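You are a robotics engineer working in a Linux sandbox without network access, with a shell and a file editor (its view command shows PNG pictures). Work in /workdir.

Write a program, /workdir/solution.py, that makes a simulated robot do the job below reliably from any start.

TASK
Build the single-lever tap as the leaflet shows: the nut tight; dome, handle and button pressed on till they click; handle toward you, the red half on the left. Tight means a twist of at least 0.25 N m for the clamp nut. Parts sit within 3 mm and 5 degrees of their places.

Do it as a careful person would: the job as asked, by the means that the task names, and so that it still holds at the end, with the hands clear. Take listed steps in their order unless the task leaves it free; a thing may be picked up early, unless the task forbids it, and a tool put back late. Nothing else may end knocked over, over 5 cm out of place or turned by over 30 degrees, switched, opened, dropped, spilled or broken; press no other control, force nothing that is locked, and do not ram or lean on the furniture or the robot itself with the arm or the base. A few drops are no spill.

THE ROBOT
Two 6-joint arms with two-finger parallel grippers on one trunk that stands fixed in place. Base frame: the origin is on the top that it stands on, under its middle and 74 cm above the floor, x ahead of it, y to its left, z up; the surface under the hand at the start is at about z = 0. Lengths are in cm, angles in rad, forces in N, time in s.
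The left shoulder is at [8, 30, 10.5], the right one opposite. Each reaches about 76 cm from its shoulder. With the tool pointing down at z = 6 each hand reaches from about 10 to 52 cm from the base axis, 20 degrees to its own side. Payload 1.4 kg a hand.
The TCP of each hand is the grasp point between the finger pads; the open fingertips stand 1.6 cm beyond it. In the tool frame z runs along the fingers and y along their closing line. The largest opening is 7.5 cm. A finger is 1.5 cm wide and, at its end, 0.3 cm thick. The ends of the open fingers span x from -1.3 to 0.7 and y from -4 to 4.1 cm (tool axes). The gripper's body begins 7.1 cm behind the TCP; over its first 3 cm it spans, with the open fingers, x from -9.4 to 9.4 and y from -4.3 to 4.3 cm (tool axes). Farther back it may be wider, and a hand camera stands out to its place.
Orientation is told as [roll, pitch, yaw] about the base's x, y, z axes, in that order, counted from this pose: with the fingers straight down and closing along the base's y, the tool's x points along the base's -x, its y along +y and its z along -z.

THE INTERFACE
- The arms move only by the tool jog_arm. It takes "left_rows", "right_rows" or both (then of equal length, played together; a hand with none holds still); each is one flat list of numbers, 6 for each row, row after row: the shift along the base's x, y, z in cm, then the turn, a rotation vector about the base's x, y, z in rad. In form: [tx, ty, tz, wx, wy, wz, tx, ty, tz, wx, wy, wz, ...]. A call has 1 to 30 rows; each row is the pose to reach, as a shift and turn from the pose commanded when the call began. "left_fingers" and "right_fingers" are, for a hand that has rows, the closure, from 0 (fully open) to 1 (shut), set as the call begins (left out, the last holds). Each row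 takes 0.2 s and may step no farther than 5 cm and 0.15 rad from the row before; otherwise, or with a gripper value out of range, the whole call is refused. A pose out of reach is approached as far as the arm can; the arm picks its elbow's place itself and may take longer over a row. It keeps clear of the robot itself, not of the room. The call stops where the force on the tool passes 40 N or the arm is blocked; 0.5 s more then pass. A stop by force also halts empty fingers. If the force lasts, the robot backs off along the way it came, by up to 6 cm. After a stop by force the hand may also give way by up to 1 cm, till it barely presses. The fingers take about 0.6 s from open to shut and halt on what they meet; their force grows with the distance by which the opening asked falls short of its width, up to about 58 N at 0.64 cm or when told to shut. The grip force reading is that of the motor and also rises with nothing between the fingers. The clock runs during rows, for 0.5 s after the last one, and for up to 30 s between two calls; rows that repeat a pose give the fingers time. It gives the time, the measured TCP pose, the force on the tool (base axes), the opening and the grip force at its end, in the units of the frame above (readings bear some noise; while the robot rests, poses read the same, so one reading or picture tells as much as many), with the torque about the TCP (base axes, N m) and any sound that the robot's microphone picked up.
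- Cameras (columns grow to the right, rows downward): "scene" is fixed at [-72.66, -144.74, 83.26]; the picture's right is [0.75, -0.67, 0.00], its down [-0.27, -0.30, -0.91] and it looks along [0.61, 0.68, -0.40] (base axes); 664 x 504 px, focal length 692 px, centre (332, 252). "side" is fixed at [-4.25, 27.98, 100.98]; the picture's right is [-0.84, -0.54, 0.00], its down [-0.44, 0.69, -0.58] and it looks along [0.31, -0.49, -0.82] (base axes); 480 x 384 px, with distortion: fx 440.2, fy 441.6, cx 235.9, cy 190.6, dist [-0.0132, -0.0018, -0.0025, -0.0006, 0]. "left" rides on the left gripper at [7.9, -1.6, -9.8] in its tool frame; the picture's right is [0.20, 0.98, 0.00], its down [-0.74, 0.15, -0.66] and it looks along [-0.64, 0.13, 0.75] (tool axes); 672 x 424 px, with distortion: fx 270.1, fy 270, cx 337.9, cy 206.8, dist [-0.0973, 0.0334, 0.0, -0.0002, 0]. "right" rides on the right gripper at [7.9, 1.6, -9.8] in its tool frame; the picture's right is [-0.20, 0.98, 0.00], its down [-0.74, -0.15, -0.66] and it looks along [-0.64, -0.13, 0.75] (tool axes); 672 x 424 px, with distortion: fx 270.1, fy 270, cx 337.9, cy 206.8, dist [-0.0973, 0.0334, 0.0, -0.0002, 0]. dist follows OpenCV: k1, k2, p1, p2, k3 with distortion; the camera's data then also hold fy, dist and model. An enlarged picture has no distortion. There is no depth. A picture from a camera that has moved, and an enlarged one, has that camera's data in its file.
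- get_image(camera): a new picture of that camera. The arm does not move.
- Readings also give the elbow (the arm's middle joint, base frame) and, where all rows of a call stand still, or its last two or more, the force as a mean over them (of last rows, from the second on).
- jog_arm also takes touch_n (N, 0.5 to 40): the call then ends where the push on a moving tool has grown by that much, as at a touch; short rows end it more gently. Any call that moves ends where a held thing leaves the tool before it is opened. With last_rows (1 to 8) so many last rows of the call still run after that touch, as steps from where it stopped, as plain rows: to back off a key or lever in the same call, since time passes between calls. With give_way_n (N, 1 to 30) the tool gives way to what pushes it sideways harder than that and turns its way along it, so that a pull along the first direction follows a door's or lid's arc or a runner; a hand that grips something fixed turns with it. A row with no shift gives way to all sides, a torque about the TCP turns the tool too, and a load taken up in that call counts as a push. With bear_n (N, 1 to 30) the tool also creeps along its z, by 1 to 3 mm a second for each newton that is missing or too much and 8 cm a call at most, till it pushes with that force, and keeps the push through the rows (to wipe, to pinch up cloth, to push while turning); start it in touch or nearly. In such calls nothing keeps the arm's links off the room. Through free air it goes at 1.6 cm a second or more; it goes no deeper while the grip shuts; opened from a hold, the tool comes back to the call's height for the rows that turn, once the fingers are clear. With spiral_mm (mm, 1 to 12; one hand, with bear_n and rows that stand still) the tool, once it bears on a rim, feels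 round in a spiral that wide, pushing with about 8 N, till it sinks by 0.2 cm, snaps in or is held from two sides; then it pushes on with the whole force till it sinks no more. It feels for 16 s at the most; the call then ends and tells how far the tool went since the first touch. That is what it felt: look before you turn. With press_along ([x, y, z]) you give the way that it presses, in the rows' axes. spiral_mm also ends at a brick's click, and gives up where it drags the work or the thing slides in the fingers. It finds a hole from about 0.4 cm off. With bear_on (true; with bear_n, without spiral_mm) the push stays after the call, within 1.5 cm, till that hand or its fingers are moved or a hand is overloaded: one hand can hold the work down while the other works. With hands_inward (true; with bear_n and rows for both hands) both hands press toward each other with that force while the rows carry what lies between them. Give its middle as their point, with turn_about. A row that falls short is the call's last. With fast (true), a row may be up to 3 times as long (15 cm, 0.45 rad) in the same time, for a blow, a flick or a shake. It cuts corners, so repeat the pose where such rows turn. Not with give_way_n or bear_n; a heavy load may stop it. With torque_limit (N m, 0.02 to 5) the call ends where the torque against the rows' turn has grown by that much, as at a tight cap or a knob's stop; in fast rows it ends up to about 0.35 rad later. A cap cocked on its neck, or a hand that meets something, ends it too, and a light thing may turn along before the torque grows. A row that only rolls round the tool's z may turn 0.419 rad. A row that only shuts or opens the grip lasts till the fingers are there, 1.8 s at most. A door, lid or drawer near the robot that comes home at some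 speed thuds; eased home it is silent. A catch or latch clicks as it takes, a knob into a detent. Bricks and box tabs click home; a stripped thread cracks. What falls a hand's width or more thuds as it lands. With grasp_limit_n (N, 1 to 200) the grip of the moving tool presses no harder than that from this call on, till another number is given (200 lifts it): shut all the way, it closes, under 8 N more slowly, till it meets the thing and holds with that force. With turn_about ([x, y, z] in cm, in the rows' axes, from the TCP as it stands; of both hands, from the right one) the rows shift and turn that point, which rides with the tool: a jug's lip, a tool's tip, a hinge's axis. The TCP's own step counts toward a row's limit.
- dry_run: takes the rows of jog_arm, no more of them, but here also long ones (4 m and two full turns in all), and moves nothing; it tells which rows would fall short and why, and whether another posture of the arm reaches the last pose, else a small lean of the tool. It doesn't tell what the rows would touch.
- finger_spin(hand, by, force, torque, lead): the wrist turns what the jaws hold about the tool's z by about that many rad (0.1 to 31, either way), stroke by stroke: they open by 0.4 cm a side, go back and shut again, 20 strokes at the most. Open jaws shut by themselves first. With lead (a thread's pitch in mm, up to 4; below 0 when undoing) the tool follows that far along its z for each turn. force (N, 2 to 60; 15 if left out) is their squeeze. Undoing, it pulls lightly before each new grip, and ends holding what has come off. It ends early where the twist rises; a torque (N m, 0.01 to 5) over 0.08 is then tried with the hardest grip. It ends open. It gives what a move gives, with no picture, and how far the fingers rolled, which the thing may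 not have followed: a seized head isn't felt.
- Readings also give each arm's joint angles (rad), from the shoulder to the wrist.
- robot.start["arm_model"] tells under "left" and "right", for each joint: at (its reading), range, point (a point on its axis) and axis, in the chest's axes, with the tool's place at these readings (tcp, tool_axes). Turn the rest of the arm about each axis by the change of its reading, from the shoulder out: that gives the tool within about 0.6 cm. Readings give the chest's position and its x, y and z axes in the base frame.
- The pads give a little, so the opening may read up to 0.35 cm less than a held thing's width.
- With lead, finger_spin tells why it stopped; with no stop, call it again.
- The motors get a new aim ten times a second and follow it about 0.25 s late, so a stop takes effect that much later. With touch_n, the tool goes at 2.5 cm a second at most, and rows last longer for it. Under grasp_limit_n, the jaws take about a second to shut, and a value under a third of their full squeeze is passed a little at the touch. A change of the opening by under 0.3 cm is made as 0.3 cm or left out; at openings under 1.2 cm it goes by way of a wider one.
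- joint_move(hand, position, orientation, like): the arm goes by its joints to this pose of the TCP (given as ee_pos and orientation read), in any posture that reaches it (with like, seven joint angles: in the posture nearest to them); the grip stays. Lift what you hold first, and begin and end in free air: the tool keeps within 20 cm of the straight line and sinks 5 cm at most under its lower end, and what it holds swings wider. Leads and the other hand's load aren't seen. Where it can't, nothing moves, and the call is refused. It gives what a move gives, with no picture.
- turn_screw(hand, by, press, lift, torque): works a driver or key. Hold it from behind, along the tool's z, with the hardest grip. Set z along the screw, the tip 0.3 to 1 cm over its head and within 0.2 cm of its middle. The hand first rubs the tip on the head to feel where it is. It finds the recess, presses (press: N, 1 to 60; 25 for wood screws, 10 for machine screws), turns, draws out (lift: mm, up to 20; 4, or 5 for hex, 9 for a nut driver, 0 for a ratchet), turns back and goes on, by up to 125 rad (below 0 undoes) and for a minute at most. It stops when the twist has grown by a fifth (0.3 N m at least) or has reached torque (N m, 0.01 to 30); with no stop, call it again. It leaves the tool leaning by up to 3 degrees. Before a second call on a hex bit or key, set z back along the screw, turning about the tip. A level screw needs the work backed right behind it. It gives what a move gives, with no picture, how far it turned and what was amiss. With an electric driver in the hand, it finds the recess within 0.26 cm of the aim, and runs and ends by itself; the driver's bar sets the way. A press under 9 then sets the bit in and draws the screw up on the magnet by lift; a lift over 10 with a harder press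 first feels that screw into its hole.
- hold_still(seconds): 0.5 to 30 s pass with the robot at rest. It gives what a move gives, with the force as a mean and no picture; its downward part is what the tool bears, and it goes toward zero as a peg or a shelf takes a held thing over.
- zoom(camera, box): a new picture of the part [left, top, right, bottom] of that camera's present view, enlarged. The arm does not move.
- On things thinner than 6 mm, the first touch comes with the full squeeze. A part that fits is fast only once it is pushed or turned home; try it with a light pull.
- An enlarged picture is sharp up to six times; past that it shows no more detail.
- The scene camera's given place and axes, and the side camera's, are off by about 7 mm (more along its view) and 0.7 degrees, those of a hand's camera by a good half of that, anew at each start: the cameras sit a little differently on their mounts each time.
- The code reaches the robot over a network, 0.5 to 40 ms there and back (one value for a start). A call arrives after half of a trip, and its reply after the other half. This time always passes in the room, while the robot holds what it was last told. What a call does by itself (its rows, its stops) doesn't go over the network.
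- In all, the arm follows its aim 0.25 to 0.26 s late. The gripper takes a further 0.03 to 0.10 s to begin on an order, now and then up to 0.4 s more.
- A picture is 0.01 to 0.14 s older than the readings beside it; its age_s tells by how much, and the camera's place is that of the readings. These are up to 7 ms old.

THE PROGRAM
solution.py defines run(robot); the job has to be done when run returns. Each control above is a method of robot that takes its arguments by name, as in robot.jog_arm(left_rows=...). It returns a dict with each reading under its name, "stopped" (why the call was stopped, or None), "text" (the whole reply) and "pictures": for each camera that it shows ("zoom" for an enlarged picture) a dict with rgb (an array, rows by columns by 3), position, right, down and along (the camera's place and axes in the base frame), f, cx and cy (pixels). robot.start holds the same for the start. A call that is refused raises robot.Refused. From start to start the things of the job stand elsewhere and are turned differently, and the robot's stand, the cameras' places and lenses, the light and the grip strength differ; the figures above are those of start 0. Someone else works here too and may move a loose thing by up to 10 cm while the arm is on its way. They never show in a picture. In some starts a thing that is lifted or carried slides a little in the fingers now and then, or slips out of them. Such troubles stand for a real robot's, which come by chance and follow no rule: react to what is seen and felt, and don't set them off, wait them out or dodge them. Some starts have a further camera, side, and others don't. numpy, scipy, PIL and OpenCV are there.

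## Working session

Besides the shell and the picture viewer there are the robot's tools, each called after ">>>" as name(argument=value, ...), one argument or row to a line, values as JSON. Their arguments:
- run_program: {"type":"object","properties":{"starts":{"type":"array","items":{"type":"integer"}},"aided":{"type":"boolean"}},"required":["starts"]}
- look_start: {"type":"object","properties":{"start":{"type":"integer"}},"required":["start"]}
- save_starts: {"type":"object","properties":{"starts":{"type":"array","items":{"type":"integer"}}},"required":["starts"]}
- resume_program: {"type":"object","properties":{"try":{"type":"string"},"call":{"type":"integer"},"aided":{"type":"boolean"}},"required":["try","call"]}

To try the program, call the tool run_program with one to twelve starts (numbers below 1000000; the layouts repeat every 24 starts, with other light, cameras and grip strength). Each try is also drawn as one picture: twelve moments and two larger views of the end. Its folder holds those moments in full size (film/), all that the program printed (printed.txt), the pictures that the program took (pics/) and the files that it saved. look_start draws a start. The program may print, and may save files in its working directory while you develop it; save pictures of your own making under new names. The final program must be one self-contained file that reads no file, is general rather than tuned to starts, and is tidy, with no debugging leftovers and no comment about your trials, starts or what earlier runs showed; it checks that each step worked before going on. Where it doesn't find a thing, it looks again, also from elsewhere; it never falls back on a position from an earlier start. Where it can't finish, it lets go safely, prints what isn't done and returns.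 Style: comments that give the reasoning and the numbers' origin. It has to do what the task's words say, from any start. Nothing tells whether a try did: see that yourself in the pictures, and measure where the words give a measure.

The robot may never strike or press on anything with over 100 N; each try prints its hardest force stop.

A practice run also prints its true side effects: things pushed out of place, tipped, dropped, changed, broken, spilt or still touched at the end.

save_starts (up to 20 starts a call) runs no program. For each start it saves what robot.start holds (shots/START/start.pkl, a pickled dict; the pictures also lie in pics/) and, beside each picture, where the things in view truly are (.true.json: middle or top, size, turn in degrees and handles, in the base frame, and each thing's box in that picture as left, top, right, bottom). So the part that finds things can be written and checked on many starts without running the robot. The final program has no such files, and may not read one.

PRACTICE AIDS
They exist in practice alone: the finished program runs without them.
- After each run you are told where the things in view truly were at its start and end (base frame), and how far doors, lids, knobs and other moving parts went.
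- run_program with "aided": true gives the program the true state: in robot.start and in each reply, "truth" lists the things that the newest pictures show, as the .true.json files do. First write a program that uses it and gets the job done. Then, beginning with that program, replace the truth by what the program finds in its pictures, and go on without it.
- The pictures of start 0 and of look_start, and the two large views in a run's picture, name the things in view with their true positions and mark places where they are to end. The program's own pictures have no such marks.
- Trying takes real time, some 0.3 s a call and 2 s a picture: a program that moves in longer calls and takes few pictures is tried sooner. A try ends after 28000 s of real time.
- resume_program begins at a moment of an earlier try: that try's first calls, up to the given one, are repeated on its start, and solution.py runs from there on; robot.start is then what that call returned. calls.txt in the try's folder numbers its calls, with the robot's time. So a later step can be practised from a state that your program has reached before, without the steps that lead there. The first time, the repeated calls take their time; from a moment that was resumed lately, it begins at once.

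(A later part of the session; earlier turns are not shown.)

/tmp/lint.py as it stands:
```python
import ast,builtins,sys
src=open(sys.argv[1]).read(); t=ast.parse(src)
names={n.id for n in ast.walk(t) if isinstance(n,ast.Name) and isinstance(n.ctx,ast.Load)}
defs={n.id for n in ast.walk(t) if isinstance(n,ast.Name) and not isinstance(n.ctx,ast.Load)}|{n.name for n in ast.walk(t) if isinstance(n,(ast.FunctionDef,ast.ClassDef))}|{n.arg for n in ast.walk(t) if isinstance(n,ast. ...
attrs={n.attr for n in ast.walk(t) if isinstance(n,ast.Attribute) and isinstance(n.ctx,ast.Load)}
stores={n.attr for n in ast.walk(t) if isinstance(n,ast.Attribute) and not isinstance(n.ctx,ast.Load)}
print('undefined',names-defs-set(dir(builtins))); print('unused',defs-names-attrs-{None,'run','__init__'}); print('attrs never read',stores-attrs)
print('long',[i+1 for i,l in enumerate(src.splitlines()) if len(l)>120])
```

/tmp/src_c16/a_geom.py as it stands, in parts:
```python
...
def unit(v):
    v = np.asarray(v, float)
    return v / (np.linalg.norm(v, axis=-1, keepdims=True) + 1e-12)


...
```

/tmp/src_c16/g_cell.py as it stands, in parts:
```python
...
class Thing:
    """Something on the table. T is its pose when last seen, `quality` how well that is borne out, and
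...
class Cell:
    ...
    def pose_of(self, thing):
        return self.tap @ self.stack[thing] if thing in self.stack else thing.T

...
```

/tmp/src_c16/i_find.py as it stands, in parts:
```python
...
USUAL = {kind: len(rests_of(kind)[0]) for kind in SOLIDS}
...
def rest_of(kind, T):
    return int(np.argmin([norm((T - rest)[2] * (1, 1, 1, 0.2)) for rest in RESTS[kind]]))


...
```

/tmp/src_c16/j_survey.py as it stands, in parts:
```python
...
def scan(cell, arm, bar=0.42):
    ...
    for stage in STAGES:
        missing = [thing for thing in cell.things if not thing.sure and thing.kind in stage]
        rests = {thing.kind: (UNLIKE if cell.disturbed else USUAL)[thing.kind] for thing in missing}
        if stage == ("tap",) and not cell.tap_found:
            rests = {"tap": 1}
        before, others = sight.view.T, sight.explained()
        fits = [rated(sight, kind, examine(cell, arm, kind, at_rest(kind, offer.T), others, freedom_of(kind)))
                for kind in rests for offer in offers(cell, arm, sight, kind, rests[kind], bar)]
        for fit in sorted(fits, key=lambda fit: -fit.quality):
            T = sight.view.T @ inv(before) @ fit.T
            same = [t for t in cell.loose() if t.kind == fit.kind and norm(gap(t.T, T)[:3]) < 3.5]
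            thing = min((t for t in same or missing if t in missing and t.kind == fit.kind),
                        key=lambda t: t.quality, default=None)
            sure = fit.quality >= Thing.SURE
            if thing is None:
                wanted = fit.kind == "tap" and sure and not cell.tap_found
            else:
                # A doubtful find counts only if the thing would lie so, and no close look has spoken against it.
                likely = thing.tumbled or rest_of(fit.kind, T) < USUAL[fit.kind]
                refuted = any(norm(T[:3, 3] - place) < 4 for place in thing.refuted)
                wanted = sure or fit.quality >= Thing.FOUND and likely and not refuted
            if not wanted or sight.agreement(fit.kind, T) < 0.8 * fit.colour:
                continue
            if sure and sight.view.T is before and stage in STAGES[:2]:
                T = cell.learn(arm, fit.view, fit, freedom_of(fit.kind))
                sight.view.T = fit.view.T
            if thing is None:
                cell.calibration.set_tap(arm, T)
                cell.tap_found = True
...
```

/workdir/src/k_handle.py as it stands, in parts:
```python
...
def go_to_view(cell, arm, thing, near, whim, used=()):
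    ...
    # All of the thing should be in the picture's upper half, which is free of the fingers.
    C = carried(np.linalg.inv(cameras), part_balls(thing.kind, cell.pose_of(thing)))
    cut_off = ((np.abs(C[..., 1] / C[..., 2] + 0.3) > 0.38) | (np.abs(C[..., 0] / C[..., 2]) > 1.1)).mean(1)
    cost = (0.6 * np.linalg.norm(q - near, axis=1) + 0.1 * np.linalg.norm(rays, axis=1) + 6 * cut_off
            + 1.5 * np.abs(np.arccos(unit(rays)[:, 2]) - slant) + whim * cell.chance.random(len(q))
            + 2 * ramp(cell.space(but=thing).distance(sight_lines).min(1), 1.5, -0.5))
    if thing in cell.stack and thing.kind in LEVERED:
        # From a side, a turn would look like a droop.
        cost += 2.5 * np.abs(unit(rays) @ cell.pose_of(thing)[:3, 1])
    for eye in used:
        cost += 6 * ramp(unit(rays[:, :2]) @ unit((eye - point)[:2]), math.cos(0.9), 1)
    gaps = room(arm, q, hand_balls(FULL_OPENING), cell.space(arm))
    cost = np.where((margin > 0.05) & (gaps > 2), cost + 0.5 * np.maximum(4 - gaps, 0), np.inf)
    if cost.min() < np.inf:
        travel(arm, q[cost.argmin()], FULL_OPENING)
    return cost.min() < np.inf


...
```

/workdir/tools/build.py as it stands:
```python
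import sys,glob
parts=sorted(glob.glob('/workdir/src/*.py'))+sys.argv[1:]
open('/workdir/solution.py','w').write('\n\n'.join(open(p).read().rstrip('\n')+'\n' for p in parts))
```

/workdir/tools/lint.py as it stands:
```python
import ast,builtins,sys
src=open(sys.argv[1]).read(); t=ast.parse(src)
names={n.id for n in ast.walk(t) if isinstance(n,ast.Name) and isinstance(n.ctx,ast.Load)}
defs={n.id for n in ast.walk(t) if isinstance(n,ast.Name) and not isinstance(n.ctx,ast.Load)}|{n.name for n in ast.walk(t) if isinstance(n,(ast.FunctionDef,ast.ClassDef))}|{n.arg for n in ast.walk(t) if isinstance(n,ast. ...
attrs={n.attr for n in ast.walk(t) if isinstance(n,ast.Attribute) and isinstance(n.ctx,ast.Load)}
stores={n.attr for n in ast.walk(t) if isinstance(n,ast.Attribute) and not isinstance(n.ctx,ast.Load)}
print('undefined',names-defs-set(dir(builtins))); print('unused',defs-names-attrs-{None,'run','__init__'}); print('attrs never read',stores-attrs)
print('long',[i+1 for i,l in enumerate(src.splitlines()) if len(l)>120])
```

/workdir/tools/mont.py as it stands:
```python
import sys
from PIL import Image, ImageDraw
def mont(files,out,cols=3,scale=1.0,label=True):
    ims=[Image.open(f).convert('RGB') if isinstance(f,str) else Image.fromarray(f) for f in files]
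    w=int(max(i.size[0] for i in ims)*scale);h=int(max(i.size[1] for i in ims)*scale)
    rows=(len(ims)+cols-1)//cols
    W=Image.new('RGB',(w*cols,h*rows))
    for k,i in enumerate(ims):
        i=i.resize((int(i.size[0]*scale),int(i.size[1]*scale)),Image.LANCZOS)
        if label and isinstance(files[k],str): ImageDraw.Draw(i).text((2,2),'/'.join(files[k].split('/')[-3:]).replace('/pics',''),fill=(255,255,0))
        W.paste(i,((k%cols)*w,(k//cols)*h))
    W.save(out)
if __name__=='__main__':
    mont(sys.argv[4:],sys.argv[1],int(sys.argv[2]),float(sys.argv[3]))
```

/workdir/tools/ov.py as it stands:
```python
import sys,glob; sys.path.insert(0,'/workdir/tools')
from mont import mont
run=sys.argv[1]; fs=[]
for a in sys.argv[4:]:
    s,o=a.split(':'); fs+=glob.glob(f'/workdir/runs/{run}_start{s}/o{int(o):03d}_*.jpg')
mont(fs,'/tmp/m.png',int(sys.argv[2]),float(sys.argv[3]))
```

```bash
cd /workdir; awk '/===== advance handle/{f=1} /APPROACH handle/{f=0} f' runs/042_start2022/out.txt | grep -v steady | cut -c1-200; grep -n "handle" runs/042_start2022/out.txt | grep "EX q" | cut -c1-200 | head -20; echo; grep -A12 "SETBACK.*shut" runs/042_start2016/out.txt | cut -c1-170; grep -A12 "SETBACK.*where" runs/042_start2018/out.txt | cut -c1-170
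```

```text
[404 681s] ===== advance handle
[404 681s] plan handle left cost 1.3 final lean 0.36 open 6.3 at [50.54 22.77] target [ 0.   0.  12.7  0. ]
[404 681s] plan handle left cost 1.3 final lean 0.36 open 6.3 at [50.54 22.77] target [ 0.   0.  12.7  0. ]
[405 685s] view handle left [42.95 20.2  16.48] lean 0.35
[406 685s]    offers handle ['0.80/0.97 off 0', '0.76/0.86 off 0']
[407 685s]    fit handle score 0.71 n 179 surprise 1 [-0.02 -0.02  0.03  0.11 -0.21 -1.72] col 0.93 share 1.00 EX q 0.70 range 29 off 0.2 yaw 1 o166
[408 685s]    fit handle score 0.73 n 179 surprise 0 [-0.04 -0.05  0.    0.02 -0.03 -2.22] col 0.85 share 0.86 EX q 0.73 range 27 off 0.3 yaw 0 o167
[408 685s] SCAN left [0.28 0.26 1.36 1.16 1.7  0.37] missing [] o168
[409 685s]    fit handle score 0.69 n 179 surprise 0 [-0.01  0.02  0.    0.01 -0.02  2.63] LOCATE o169
[409 685s] located handle off 0.02 [50.15 22.71  2.61]
[409 685s]    TRUE tap handle [47.5, 21.8, 1.7] yaw -73.0 tilt 0 [0.0, 3.4]
[409 685s] plan handle left cost 25.1 VIA lean 2.36 open 6.3 at [50.15 22.71] target 
[409 685s] GRIP handle left cost 25.1 VIA lean 2.36 open 6.3 at [50.15 22.71] target 
[412 695s]    fit handle score 0.45 n 162 surprise 1 [-0.23  0.61 -0.05  0.03  0.08  0.84] LOCATE o170
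[412 695s] located handle off 0.54 [49.93 23.29  2.6 ]
[412 695s]    TRUE tap handle [47.5, 21.8, 1.7] yaw -73.0 tilt 0 [0.0, 3.4]
[414 698s]    fit handle score 0.49 n 158 surprise 0 [-0.1  -0.   -0.01  0.03 -0.03 -2.14] LOCATE o171
[414 698s] located handle off 0.09 [49.84 23.28  2.61]
[414 698s]    TRUE tap handle [47.5, 21.8, 1.7] yaw -73.0 tilt 0 [0.0, 3.4]
[420 712s] SETBACK the fingers didn't shut on the handle
[420 712s] plan handle left cost 27.3 VIA lean 2.75 open 6.3 at [49.84 23.28] target 
[420 712s] plan handle left cost 27.4 VIA lean 2.55 open 6.3 at [49.84 23.28] target 
[421 730s] view handle left [46.84 25.12 14.71] lean 0.16
[422 730s]    offers handle ['0.71/0.93 off 3', '0.66/0.95 off 3']
[423 730s]    fit handle score 0.82 n 195 surprise 0 [ 0.01 -0.01 -0.02  0.04 -0.01 -0.71] col 0.96 share 1.00 EX q 0.82 range 28 off 2.8 yaw -3 o172
[424 730s]    fit handle score 0.65 n 199 surprise 0 [ 0.26  0.11  0.   -0.03  0.   -0.91] col 0.95 share 1.00 EX q 0.65 range 25 off 2.7 yaw 13 o173
[424 730s] SCAN left [ 0.29  0.47  1.18  1.44  1.73 -1.67] missing [] o174
[425 730s]    fit handle score 0.84 n 195 surprise 0 [ 0.01  0.01 -0.02  0.04 -0.02 -2.19] LOCATE o175
[425 730s] located handle off 0.01 [51.06 19.97 -0.01]
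[425 730s]    TRUE tap handle [48.0, 19.1, 1.7] yaw -76.0 tilt 0 [0.0, 3.4]
[425 730s] plan handle left cost 2.5 final lean 0.36 open 6.3 at [51.06 19.97] target [ 0.  -0.  12.7 -0. ]
[425 730s] GRIP handle left cost 2.5 final lean 0.36 open 6.3 at [51.06 19.97] target [ 0.  -0.  12.7 -0. ]
[428 740s]    fit handle score 0.76 n 167 surprise 0 [ 0.06  0.11  0.01  0.01 -0.01 -1.8 ] LOCATE o176
[428 740s] located handle off 0.10 [51.12 20.07  0.  ]
[428 740s]    TRUE tap handle [48.0, 19.1, 1.7] yaw -76.0 tilt 0 [0.0, 3.4]
[432 751s] gripped True 4.39 56.3 [0.26 0.62 1.42 0.8  1.84 0.77] [-0.04 -0.01 -0.02  0.03  0.25 -0.23]
[434 755s]    fit handle score 0.86 n 157 surprise 0 [-0.05 -0.03  0.04  0.01 -0.2  -0.09]  o177
[434 755s]    TRUE tap handle [47.8, 19.2, 6.3] yaw -76.0 tilt 1 [4.5, 8.1]
26:[18 6s]    fit handle score 0.57 n 220 surprise 2 [ 0.48  2.52  1.2   0.91 -0.81  0.14] col 0.39 share 1.00 EX q -0.01 range 62 off 15.9 yaw 48 o15
33:[23 14s]    fit handle score 0.51 n 207 surprise 5 [-1.16  3.69 -0.7   2.26  2.66  0.27] col 0.79 share 1.00 EX q 0.49 range 61 off 20.5 yaw 49 o19
34:[24 14s]    fit handle score 0.60 n 230 surprise 5 [ 1.86  1.62 -1.35  0.37  2.29  0.28] col 0.81 share 0.97 EX q 0.58 range 58 off 28.0 yaw -81 o20
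42:[31 22s]    fit handle score 0.88 n 158 surprise 1 [-0.14 -0.22  0.03  0.01 -0.26 -0.29] col 0.91 share 1.00 EX q 0.65 range 68 off 0.4 yaw 1 o25
43:[32 22s]    fit handle score 0.83 n 155 surprise 3 [-2.54 -0.67 -0.05 -0.02  0.21 -0.55] col 0.90 share 1.00 EX q 0.65 range 69 off 0.6 yaw 3 o26
49:[37 27s]    fit handle score 0.34 n 109 surprise 0 [-0.13  0.05 -0.02  0.02  0.03  1.82] col 0.69 share 0.78 EX q 0.32 range 68 off 35.0 yaw -1 o30
50:[38 27s]    fit handle score 0.46 n 49 surprise 32 [ 7.58  1.    0.84 -0.52 -0.77  0.22] col 0.51 share 0.35 EX q -0.13 range 74 off 38.4 yaw -3 o31
58:[47 42s]    fit handle score 0.89 n 239 surprise 0 [-0.03  0.03  0.02 -0.01 -0.09 -0.46] col 0.85 share 0.88 EX q 0.89 range 37 off 0.3 yaw 0 o37
59:[48 42s]    fit handle score 0.43 n 197 surprise 29 [ 5.08 -6.22  0.11 -0.11 -0.14  1.26] col 0.00 share 1.00 EX q -0.12 range 68 off 38.5 yaw -56 o38
72:[58 61s]    fit handle score 0.59 n 100 surprise 1 [1.19 0.41 0.01 0.01 0.   1.65] col 0.52 share 0.66 EX q 0.29 range 39 off 47.2 yaw -93 o44
73:[59 61s]    fit handle score 0.46 n 116 surprise 4 [ 0.49  3.14  0.02  0.02  0.01 -0.54] col 0.73 share 0.83 EX q 0.42 range 37 off 44.5 yaw -117 o45
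131:[91 120s]    fit handle score 0.49 n 215 surprise 0 [ 0.04 -0.05 -0.04 -0.06  0.02 -0.07] col 0.87 share 0.96 EX q 0.49 range 30 off 51.5 yaw 62 o60
199:[126 194s]    fit handle score 0.70 n 170 surprise 0 [ 0.01  0.07  0.01  0.02 -0.02  0.19] col 0.50 share 1.00 EX q 0.56 range 68 off 0.2 yaw 25 o78
200:[127 194s]    fit handle score 0.30 n 83 surprise 27 [ 7.42  1.43  0.22 -0.21 -0.24 -3.63] col 0.52 share 0.65 EX q -0.11 range 63 off 32.7 yaw 171 o79
206:[132 199s]    fit handle score 0.47 n 85 surprise 0 [-0.45  0.77 -0.03  0.02  0.03 -0.72] col 0.59 share 0.61 EX q 0.33 range 67 off 34.2 yaw 171 o83
207:[133 199s]    fit handle score 0.40 n 85 surprise 0 [ 0.36  0.15  0.04 -0.03 -0.03  1.23] col 0.61 share 0.63 EX q 0.29 range 65 off 35.0 yaw 170 o84
339:[201 332s]    fit handle score 0.40 n 227 surprise 1 [ 1.41  0.38  0.02  0.01 -0.03  0.7 ] col 0.62 share 0.92 EX q 0.35 range 56 off 29.7 yaw 125 o118
624:[407 685s]    fit handle score 0.71 n 179 surprise 1 [-0.02 -0.02  0.03  0.11 -0.21 -1.72] col 0.93 share 1.00 EX q 0.70 range 29 off 0.2 yaw 1 o166
625:[408 685s]    fit handle score 0.73 n 179 surprise 0 [-0.04 -0.05  0.    0.02 -0.03 -2.22] col 0.85 share 0.86 EX q 0.73 range 27 off 0.3 yaw 0 o167
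648:[423 730s]    fit handle score 0.82 n 195 surprise 0 [ 0.01 -0.01 -0.02  0.04 -0.01 -0.71] col 0.96 share 1.00 EX q 0.82 range 28 off 2.8 yaw -3 o172

[250 495s] SETBACK the fingers didn't shut on the nut
[250 495s] plan nut right cost 3.1 final lean 0.36 open 6.6 at [ 22.76 -35.81] target [-0.   -0.    9.2   2.36]
[250 495s] plan nut right cost 3.0 final lean 0.48 open 6.6 at [ 22.76 -35.81] target [-0.   -0.    9.2   2.62]
[251 498s] view nut right [ 18.36 -37.19  15.56] lean 0.34
[252 498s]    offers nut ['0.87/0.79 off 7', '0.67/0.87 off 6']
[253 498s]    fit nut score 0.87 n 501 surprise 6 [-0.01 -0.   -0.11  0.01  0.28 -9.18] col 0.82 share 1.00 EX q 0.84 range 32 off 7.4 yaw 114 o119
[254 498s]    fit nut score 0.31 n 227 surprise 1 [-0.04 -1.06 -0.    0.   -0.   -0.45] col 0.82 share 1.00 EX q 0.31 range 29 off 5.9 yaw -13 o120
[254 498s] SCAN right [-0.6  -0.56  2.09  1.4   1.3  -0.84] missing [] o121
[254 498s] plan nut right cost 2.8 final lean 0.48 open 6.6 at [ 29.96 -35.36] target [-0.   -0.    9.2   2.36]
[255 502s] view nut right [ 27.29 -40.45  13.47] lean 0.10
[256 502s] SCAN right [-0.35 -0.12  1.89  1.39  1.45 -1.62] missing [] o122
[257 502s]    fit nut score 0.83 n 578 surprise 3 [-0.   -0.01 -0.05 -0.27  0.11 -5.8 ] LOCATE o123
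[257 502s] located nut off 0.41 [ 29.87 -35.35  -0.02]
[237 477s] SETBACK the cartridge isn't where it was
[237 477s] SURVEY ['cartridge']
[239 480s]    offers cartridge ['0.74/0.74 off 19', '0.54/0.65 off 18']
[240 480s]    fit cartridge score 0.87 n 412 surprise 1 [ 0.01  0.02 -0.03  0.2   0.1   3.49] col 0.76 share 1.00 EX q 0.85 range 37 off 18.7 yaw 164 o111
[241 480s]    fit cartridge score 0.53 n 285 surprise 0 [-0.06 -0.12 -0.03 -0.03 -0.06 -0.02] col 0.66 share 1.00 EX q 0.48 range 35 off 18.2 yaw 40 o112
[241 480s] SCAN right [ 0.9  -0.44  1.78  1.45  1.57  0.  ] missing [] o113
[241 480s] plan cartridge right cost 3.0 final lean 0.95 open 5.3 at [13.14 -1.27] target [0. 0. 8. 0.]
[241 480s] plan cartridge left cost 2.8 final lean 0.48 open 5.3 at [13.14 -1.27] target [ 0. -0.  8. -0.]
[243 487s] view cartridge left [14.6   4.86 15.35] lean 0.10
[244 487s] SCAN left [ 1.29  0.03  1.66  1.36  1.47 -0.7 ] missing [] o114
[245 487s]    fit cartridge score 0.95 n 355 surprise 0 [-0.    0.02  0.01 -0.19 -0.02  2.68] LOCATE o115
[245 487s] located cartridge off 6.10 [13.   -1.22 -0.  ]
[245 487s]    TRUE tap cartridge [13.1, -1.1, 3.0] yaw 122.0 tilt 0 [0.0, 6.0]
```

```bash
cd /workdir; python tools/ov.py 042 2 1.0 2022:166 2022:167 2022:170 2022:172
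```

```text
(no output)
```

View /tmp/m.png

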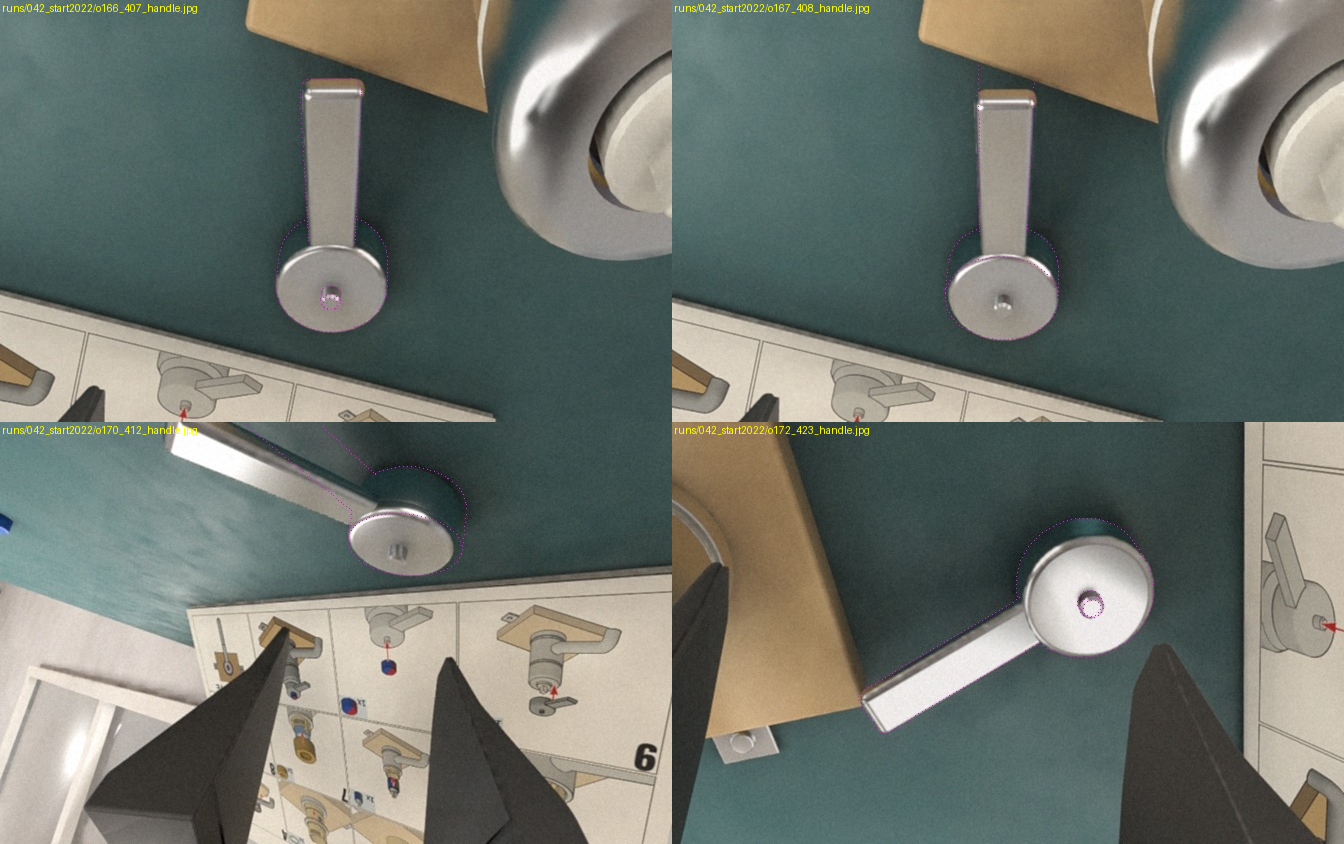

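```bash
cd /workdir; python - <<'E'
import sys; sys.path.insert(0,'tools'); from ed import *
sub('src/k_handle.py','''        cost += 2.5 * np.abs(unit(rays) @ cell.pose_of(thing)[:3, 1])
''','''        cost += 2.5 * np.abs(unit(rays) @ cell.pose_of(thing)[:3, 1])
    elif thing.kind == "handle" and not thing.sure:
        # Only from a side does the lever's slope tell which way up it lies.
        cost += 4 * np.abs(unit(rays) @ thing.T[:3, 0])
''')
sub('src/j_survey.py','''        for fit in sorted(fits, key=lambda fit: -fit.quality):
''','''        # A part that hasn't been dropped most likely lies as it was laid out.
        dropped = {thing.kind for thing in missing if thing.tumbled}
        for fit in fits:
            fit.likely = fit.kind in dropped or rest_of(fit.kind, fit.T) < USUAL[fit.kind]
        for fit in sorted(fits, key=lambda fit: -fit.quality - 0.1 * fit.likely):
''')
sub('src/j_survey.py','''                likely = thing.tumbled or rest_of(fit.kind, T) < USUAL[fit.kind]
''','')
sub('src/j_survey.py','''fit.quality >= Thing.FOUND and likely and not refuted''','''fit.quality >= Thing.FOUND and fit.likely and not refuted''')
E
grep -n "class Thing" -A26 src/g_cell.py; grep -n "^def scan" -A52 src/j_survey.py | tail -42
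```

```text
5:class Thing:
6-    """Something on the table. T is its pose when last seen, `quality` how well that is borne out, and
7-    `blur` by how many cm it may be off; `rival` is set where another turn would look the same.
8-    It has `tumbled` if it fell or was let go tipped. `refuted` lists where a close look didn't find it,
9-    and `failures` the plans to take it that came to nothing.
10-    """
11-    # Right fits in enlarged pictures score about 0.7 to 0.95, wrong ones up to 0.6.
12-    FOUND, SURE = 0.5, 0.68
13-
14-    def __init__(self, kind):
15-        self.kind, self.T, self.quality, self.blur = kind, None, 0.0, math.inf
16-        self.rival, self.tumbled, self.refuted, self.failures = False, False, [], []
17-
18-    @property
19-    def found(self):
20-        return self.quality >= self.FOUND
21-
22-    @property
23-    def sure(self):
24-        return self.quality >= self.SURE
25-
26-
27-class Cell:
28-    """The robot and what it knows of its surroundings."""
29-
30-    def __init__(self, robot):
31-        self.robot, self.readings = robot, robot.start
167-            rests = {"tap": 1}
168-        before, others = sight.view.T, sight.explained()
169-        fits = [rated(sight, kind, examine(cell, arm, kind, at_rest(kind, offer.T), others, freedom_of(kind)))
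170-                for kind in rests for offer in offers(cell, arm, sight, kind, rests[kind], bar)]
171-        # A part that hasn't been dropped most likely lies as it was laid out.
172-        dropped = {thing.kind for thing in missing if thing.tumbled}
173-        for fit in fits:
174-            fit.likely = fit.kind in dropped or rest_of(fit.kind, fit.T) < USUAL[fit.kind]
175-        for fit in sorted(fits, key=lambda fit: -fit.quality - 0.1 * fit.likely):
176-            T = sight.view.T @ inv(before) @ fit.T
177-            same = [t for t in cell.loose() if t.kind == fit.kind and norm(gap(t.T, T)[:3]) < 3.5]
178-            thing = min((t for t in same or missing if t in missing and t.kind == fit.kind),
179-                        key=lambda t: t.quality, default=None)
180-            sure = fit.quality >= Thing.SURE
181-            if thing is None:
182-                wanted = fit.kind == "tap" and sure and not cell.tap_found
183-            else:
184-                # A doubtful find counts only if the thing would lie so, and no close look has spoken against it.
185-                refuted = any(norm(T[:3, 3] - place) < 4 for place in thing.refuted)
186-                wanted = sure or fit.quality >= Thing.FOUND and fit.likely and not refuted
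187-            if not wanted or sight.agreement(fit.kind, T) < 0.8 * fit.colour:
188-                continue
189-            if sure and sight.view.T is before and stage in STAGES[:2]:
190-                T = cell.learn(arm, fit.view, fit, freedom_of(fit.kind))
191-                sight.view.T = fit.view.T
192-            if thing is None:
193-                cell.calibration.set_tap(arm, T)
194-                cell.tap_found = True
195-            else:
196-                missing.remove(thing)
197-                if fit.quality > thing.quality:
198-                    thing.T, thing.quality, thing.blur = at_rest(fit.kind, T), fit.quality, blur(cell, arm, T)
199-            sight.explain(shape_of(fit.kind, 24), T)
200-            if thing is None:
201-                read_leaflet(cell, arm, sight)
202-    return sight.view
203-
204-
205-def stance(arm, heading, out, height, lean):
206-    q = arm.kin.inverse(tool_pose((arm.kin.base[0] + out, arm.kin.base[1], height), 0, lean))[0]
207-    return np.r_[heading, q[1:]]
208-
```

```bash
cd /workdir; grep -n "def candidates" -A48 src/i_find.py; grep -n "def agreement" -A14 src/i_find.py; grep -n "BOARD\b" src/*.py | head
```

```text
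209:    def candidates(self, kind, rest, count):
210-        """The likeliest poses of a kind on the table."""
211-        view, shape, points = self.view, shape_of(kind, 24), self.table_points()
212-        if len(points) < 50:
213-            return []
214-        step = 0.3 if shape.radius < 2 else 0.5 if shape.radius < 8 else 0.7
215-        hull = cv2.convexHull(points.astype(np.float32))[:, 0]
216-        lo, hi = hull.min(0) - 4, hull.max(0) + 4
217-        nx, ny = ((hi - lo) / step).astype(int)
218-        pad = int(2.2 * shape.radius / step) + 8
219-        allowed = cv2.fillConvexPoly(np.zeros((ny, nx), np.uint8), np.round((hull - lo) / step).astype(np.int32), 1)
220-        allowed = cv2.dilate(allowed, np.ones((int(8 / step),) * 2))
221-        K = np.array([[view.f, 0, view.centre[0]], [0, view.f, view.centre[1]], [0, 0, 1]])
222-        A, levels = inv(view.T), {}
223-
224-        def from_above(material, cell):
225-            """For each place on the grid the evidence at a point that lies `cell` steps off it."""
226-            i, j, h = cell
227-            if (material, h) not in levels:
228-                H = K @ np.c_[A[:3, :2] * step, apply(A, np.append(lo - pad * step, h * step))]
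229-                levels[material, h] = cv2.warpPerspective(self.evidence[material], H, (nx + 2 * pad, ny + 2 * pad),
230-                                                          flags=cv2.INTER_LINEAR | cv2.WARP_INVERSE_MAP)
231-            return levels[material, h][pad + j:pad + j + ny, pad + i:pad + i + nx]
232-
233-        turns = 1 if kind in ROUND and abs(RESTS[kind][rest][2, 2]) > 0.5 else 12 if shape.radius < 5 else 48
234-        yaws = np.arange(turns // (1 + (kind in TWOFOLD))) * 2 * math.pi / turns
235-        groups = template(kind, rest)
236-        votes = allowed * np.array([
237-            borne_out([(m, np.round(points @ rot([0, 0, yaw]).T / step).astype(int).tolist()) for m, points in groups],
238-                      from_above).prod(0) for yaw in yaws]) ** (1 / len(groups))
239-        found, apart = [], int(max(2.5, 0.25 * shape.radius) / step)
240-        for _ in range(count):
241-            k, j, i = np.unravel_index(votes.argmax(), votes.shape)
242-            if votes[k, j, i] < 0.55:
243-                break
244-            found.append(flat_pose(*(lo + step * np.array([i, j])), 0, yaws[k]) @ RESTS[kind][rest])
245-            votes[:, max(j - apart, 0):j + apart + 1, max(i - apart, 0):i + apart + 1] = 0
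246-        return found
247-
248-
249-# Where the leaflet's title and twelve drawings darken the paper, in squares of 1.5 cm.
250-PRINT = np.array([[".+#".index(c) for c in row] for row in """
251-    .+###############+..........
252-    .++++++++++++++++...........
253-    ....+.......++.....++....++.
254-    ....##....++....++.....++...
255-    ...+##+...##...++#+...+##...
256-    .######.+###+..+###+..+##+..
257-    ..+###++++#+++++##+++.+#++..
200:    def agreement(self, kind, T):
201-        shares = borne_out(*self.laid_on(kind, T))
202-        return math.sqrt(shares.mean() * shares.min())
203-
204-    def unexplained(self, kind, T):
205-        """The share of a thing's surface that shows in its own colour, and that no known thing accounts for."""
206-        groups, evidence_at = self.laid_on(kind, T)
207-        return np.mean([evidence_at(material, p) > 0.1 for material, points in groups[:-1] for p, in points])
208-
209-    def candidates(self, kind, rest, count):
210-        """The likeliest poses of a kind on the table."""
211-        view, shape, points = self.view, shape_of(kind, 24), self.table_points()
212-        if len(points) < 50:
213-            return []
214-        step = 0.3 if shape.radius < 2 else 0.5 if shape.radius < 8 else 0.7
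src/i_find.py:3:TABLE, BOARD = PAPER + 1, PAPER + 2
src/i_find.py:84:    maps[YELLOW], maps[BOARD] = np.maximum(maps[BRASS], maps[WOOD]), maps[WOOD]
src/i_find.py:136:        groups.append((BOARD if (kind, rest) == ("glide ring", 0) else TABLE, pairs))
src/i_find.py:181:            if m in (TABLE, BOARD):
```

```bash
cd /workdir; cat src/*.py > /tmp/all.py; python tools/lint.py /tmp/all.py; python tools/build.py exp/dev.py exp/full.py; ls resume.txt 2>/dev/null
```

```text
undefined set()
unused {'_'}
attrs never read set()
long []
```

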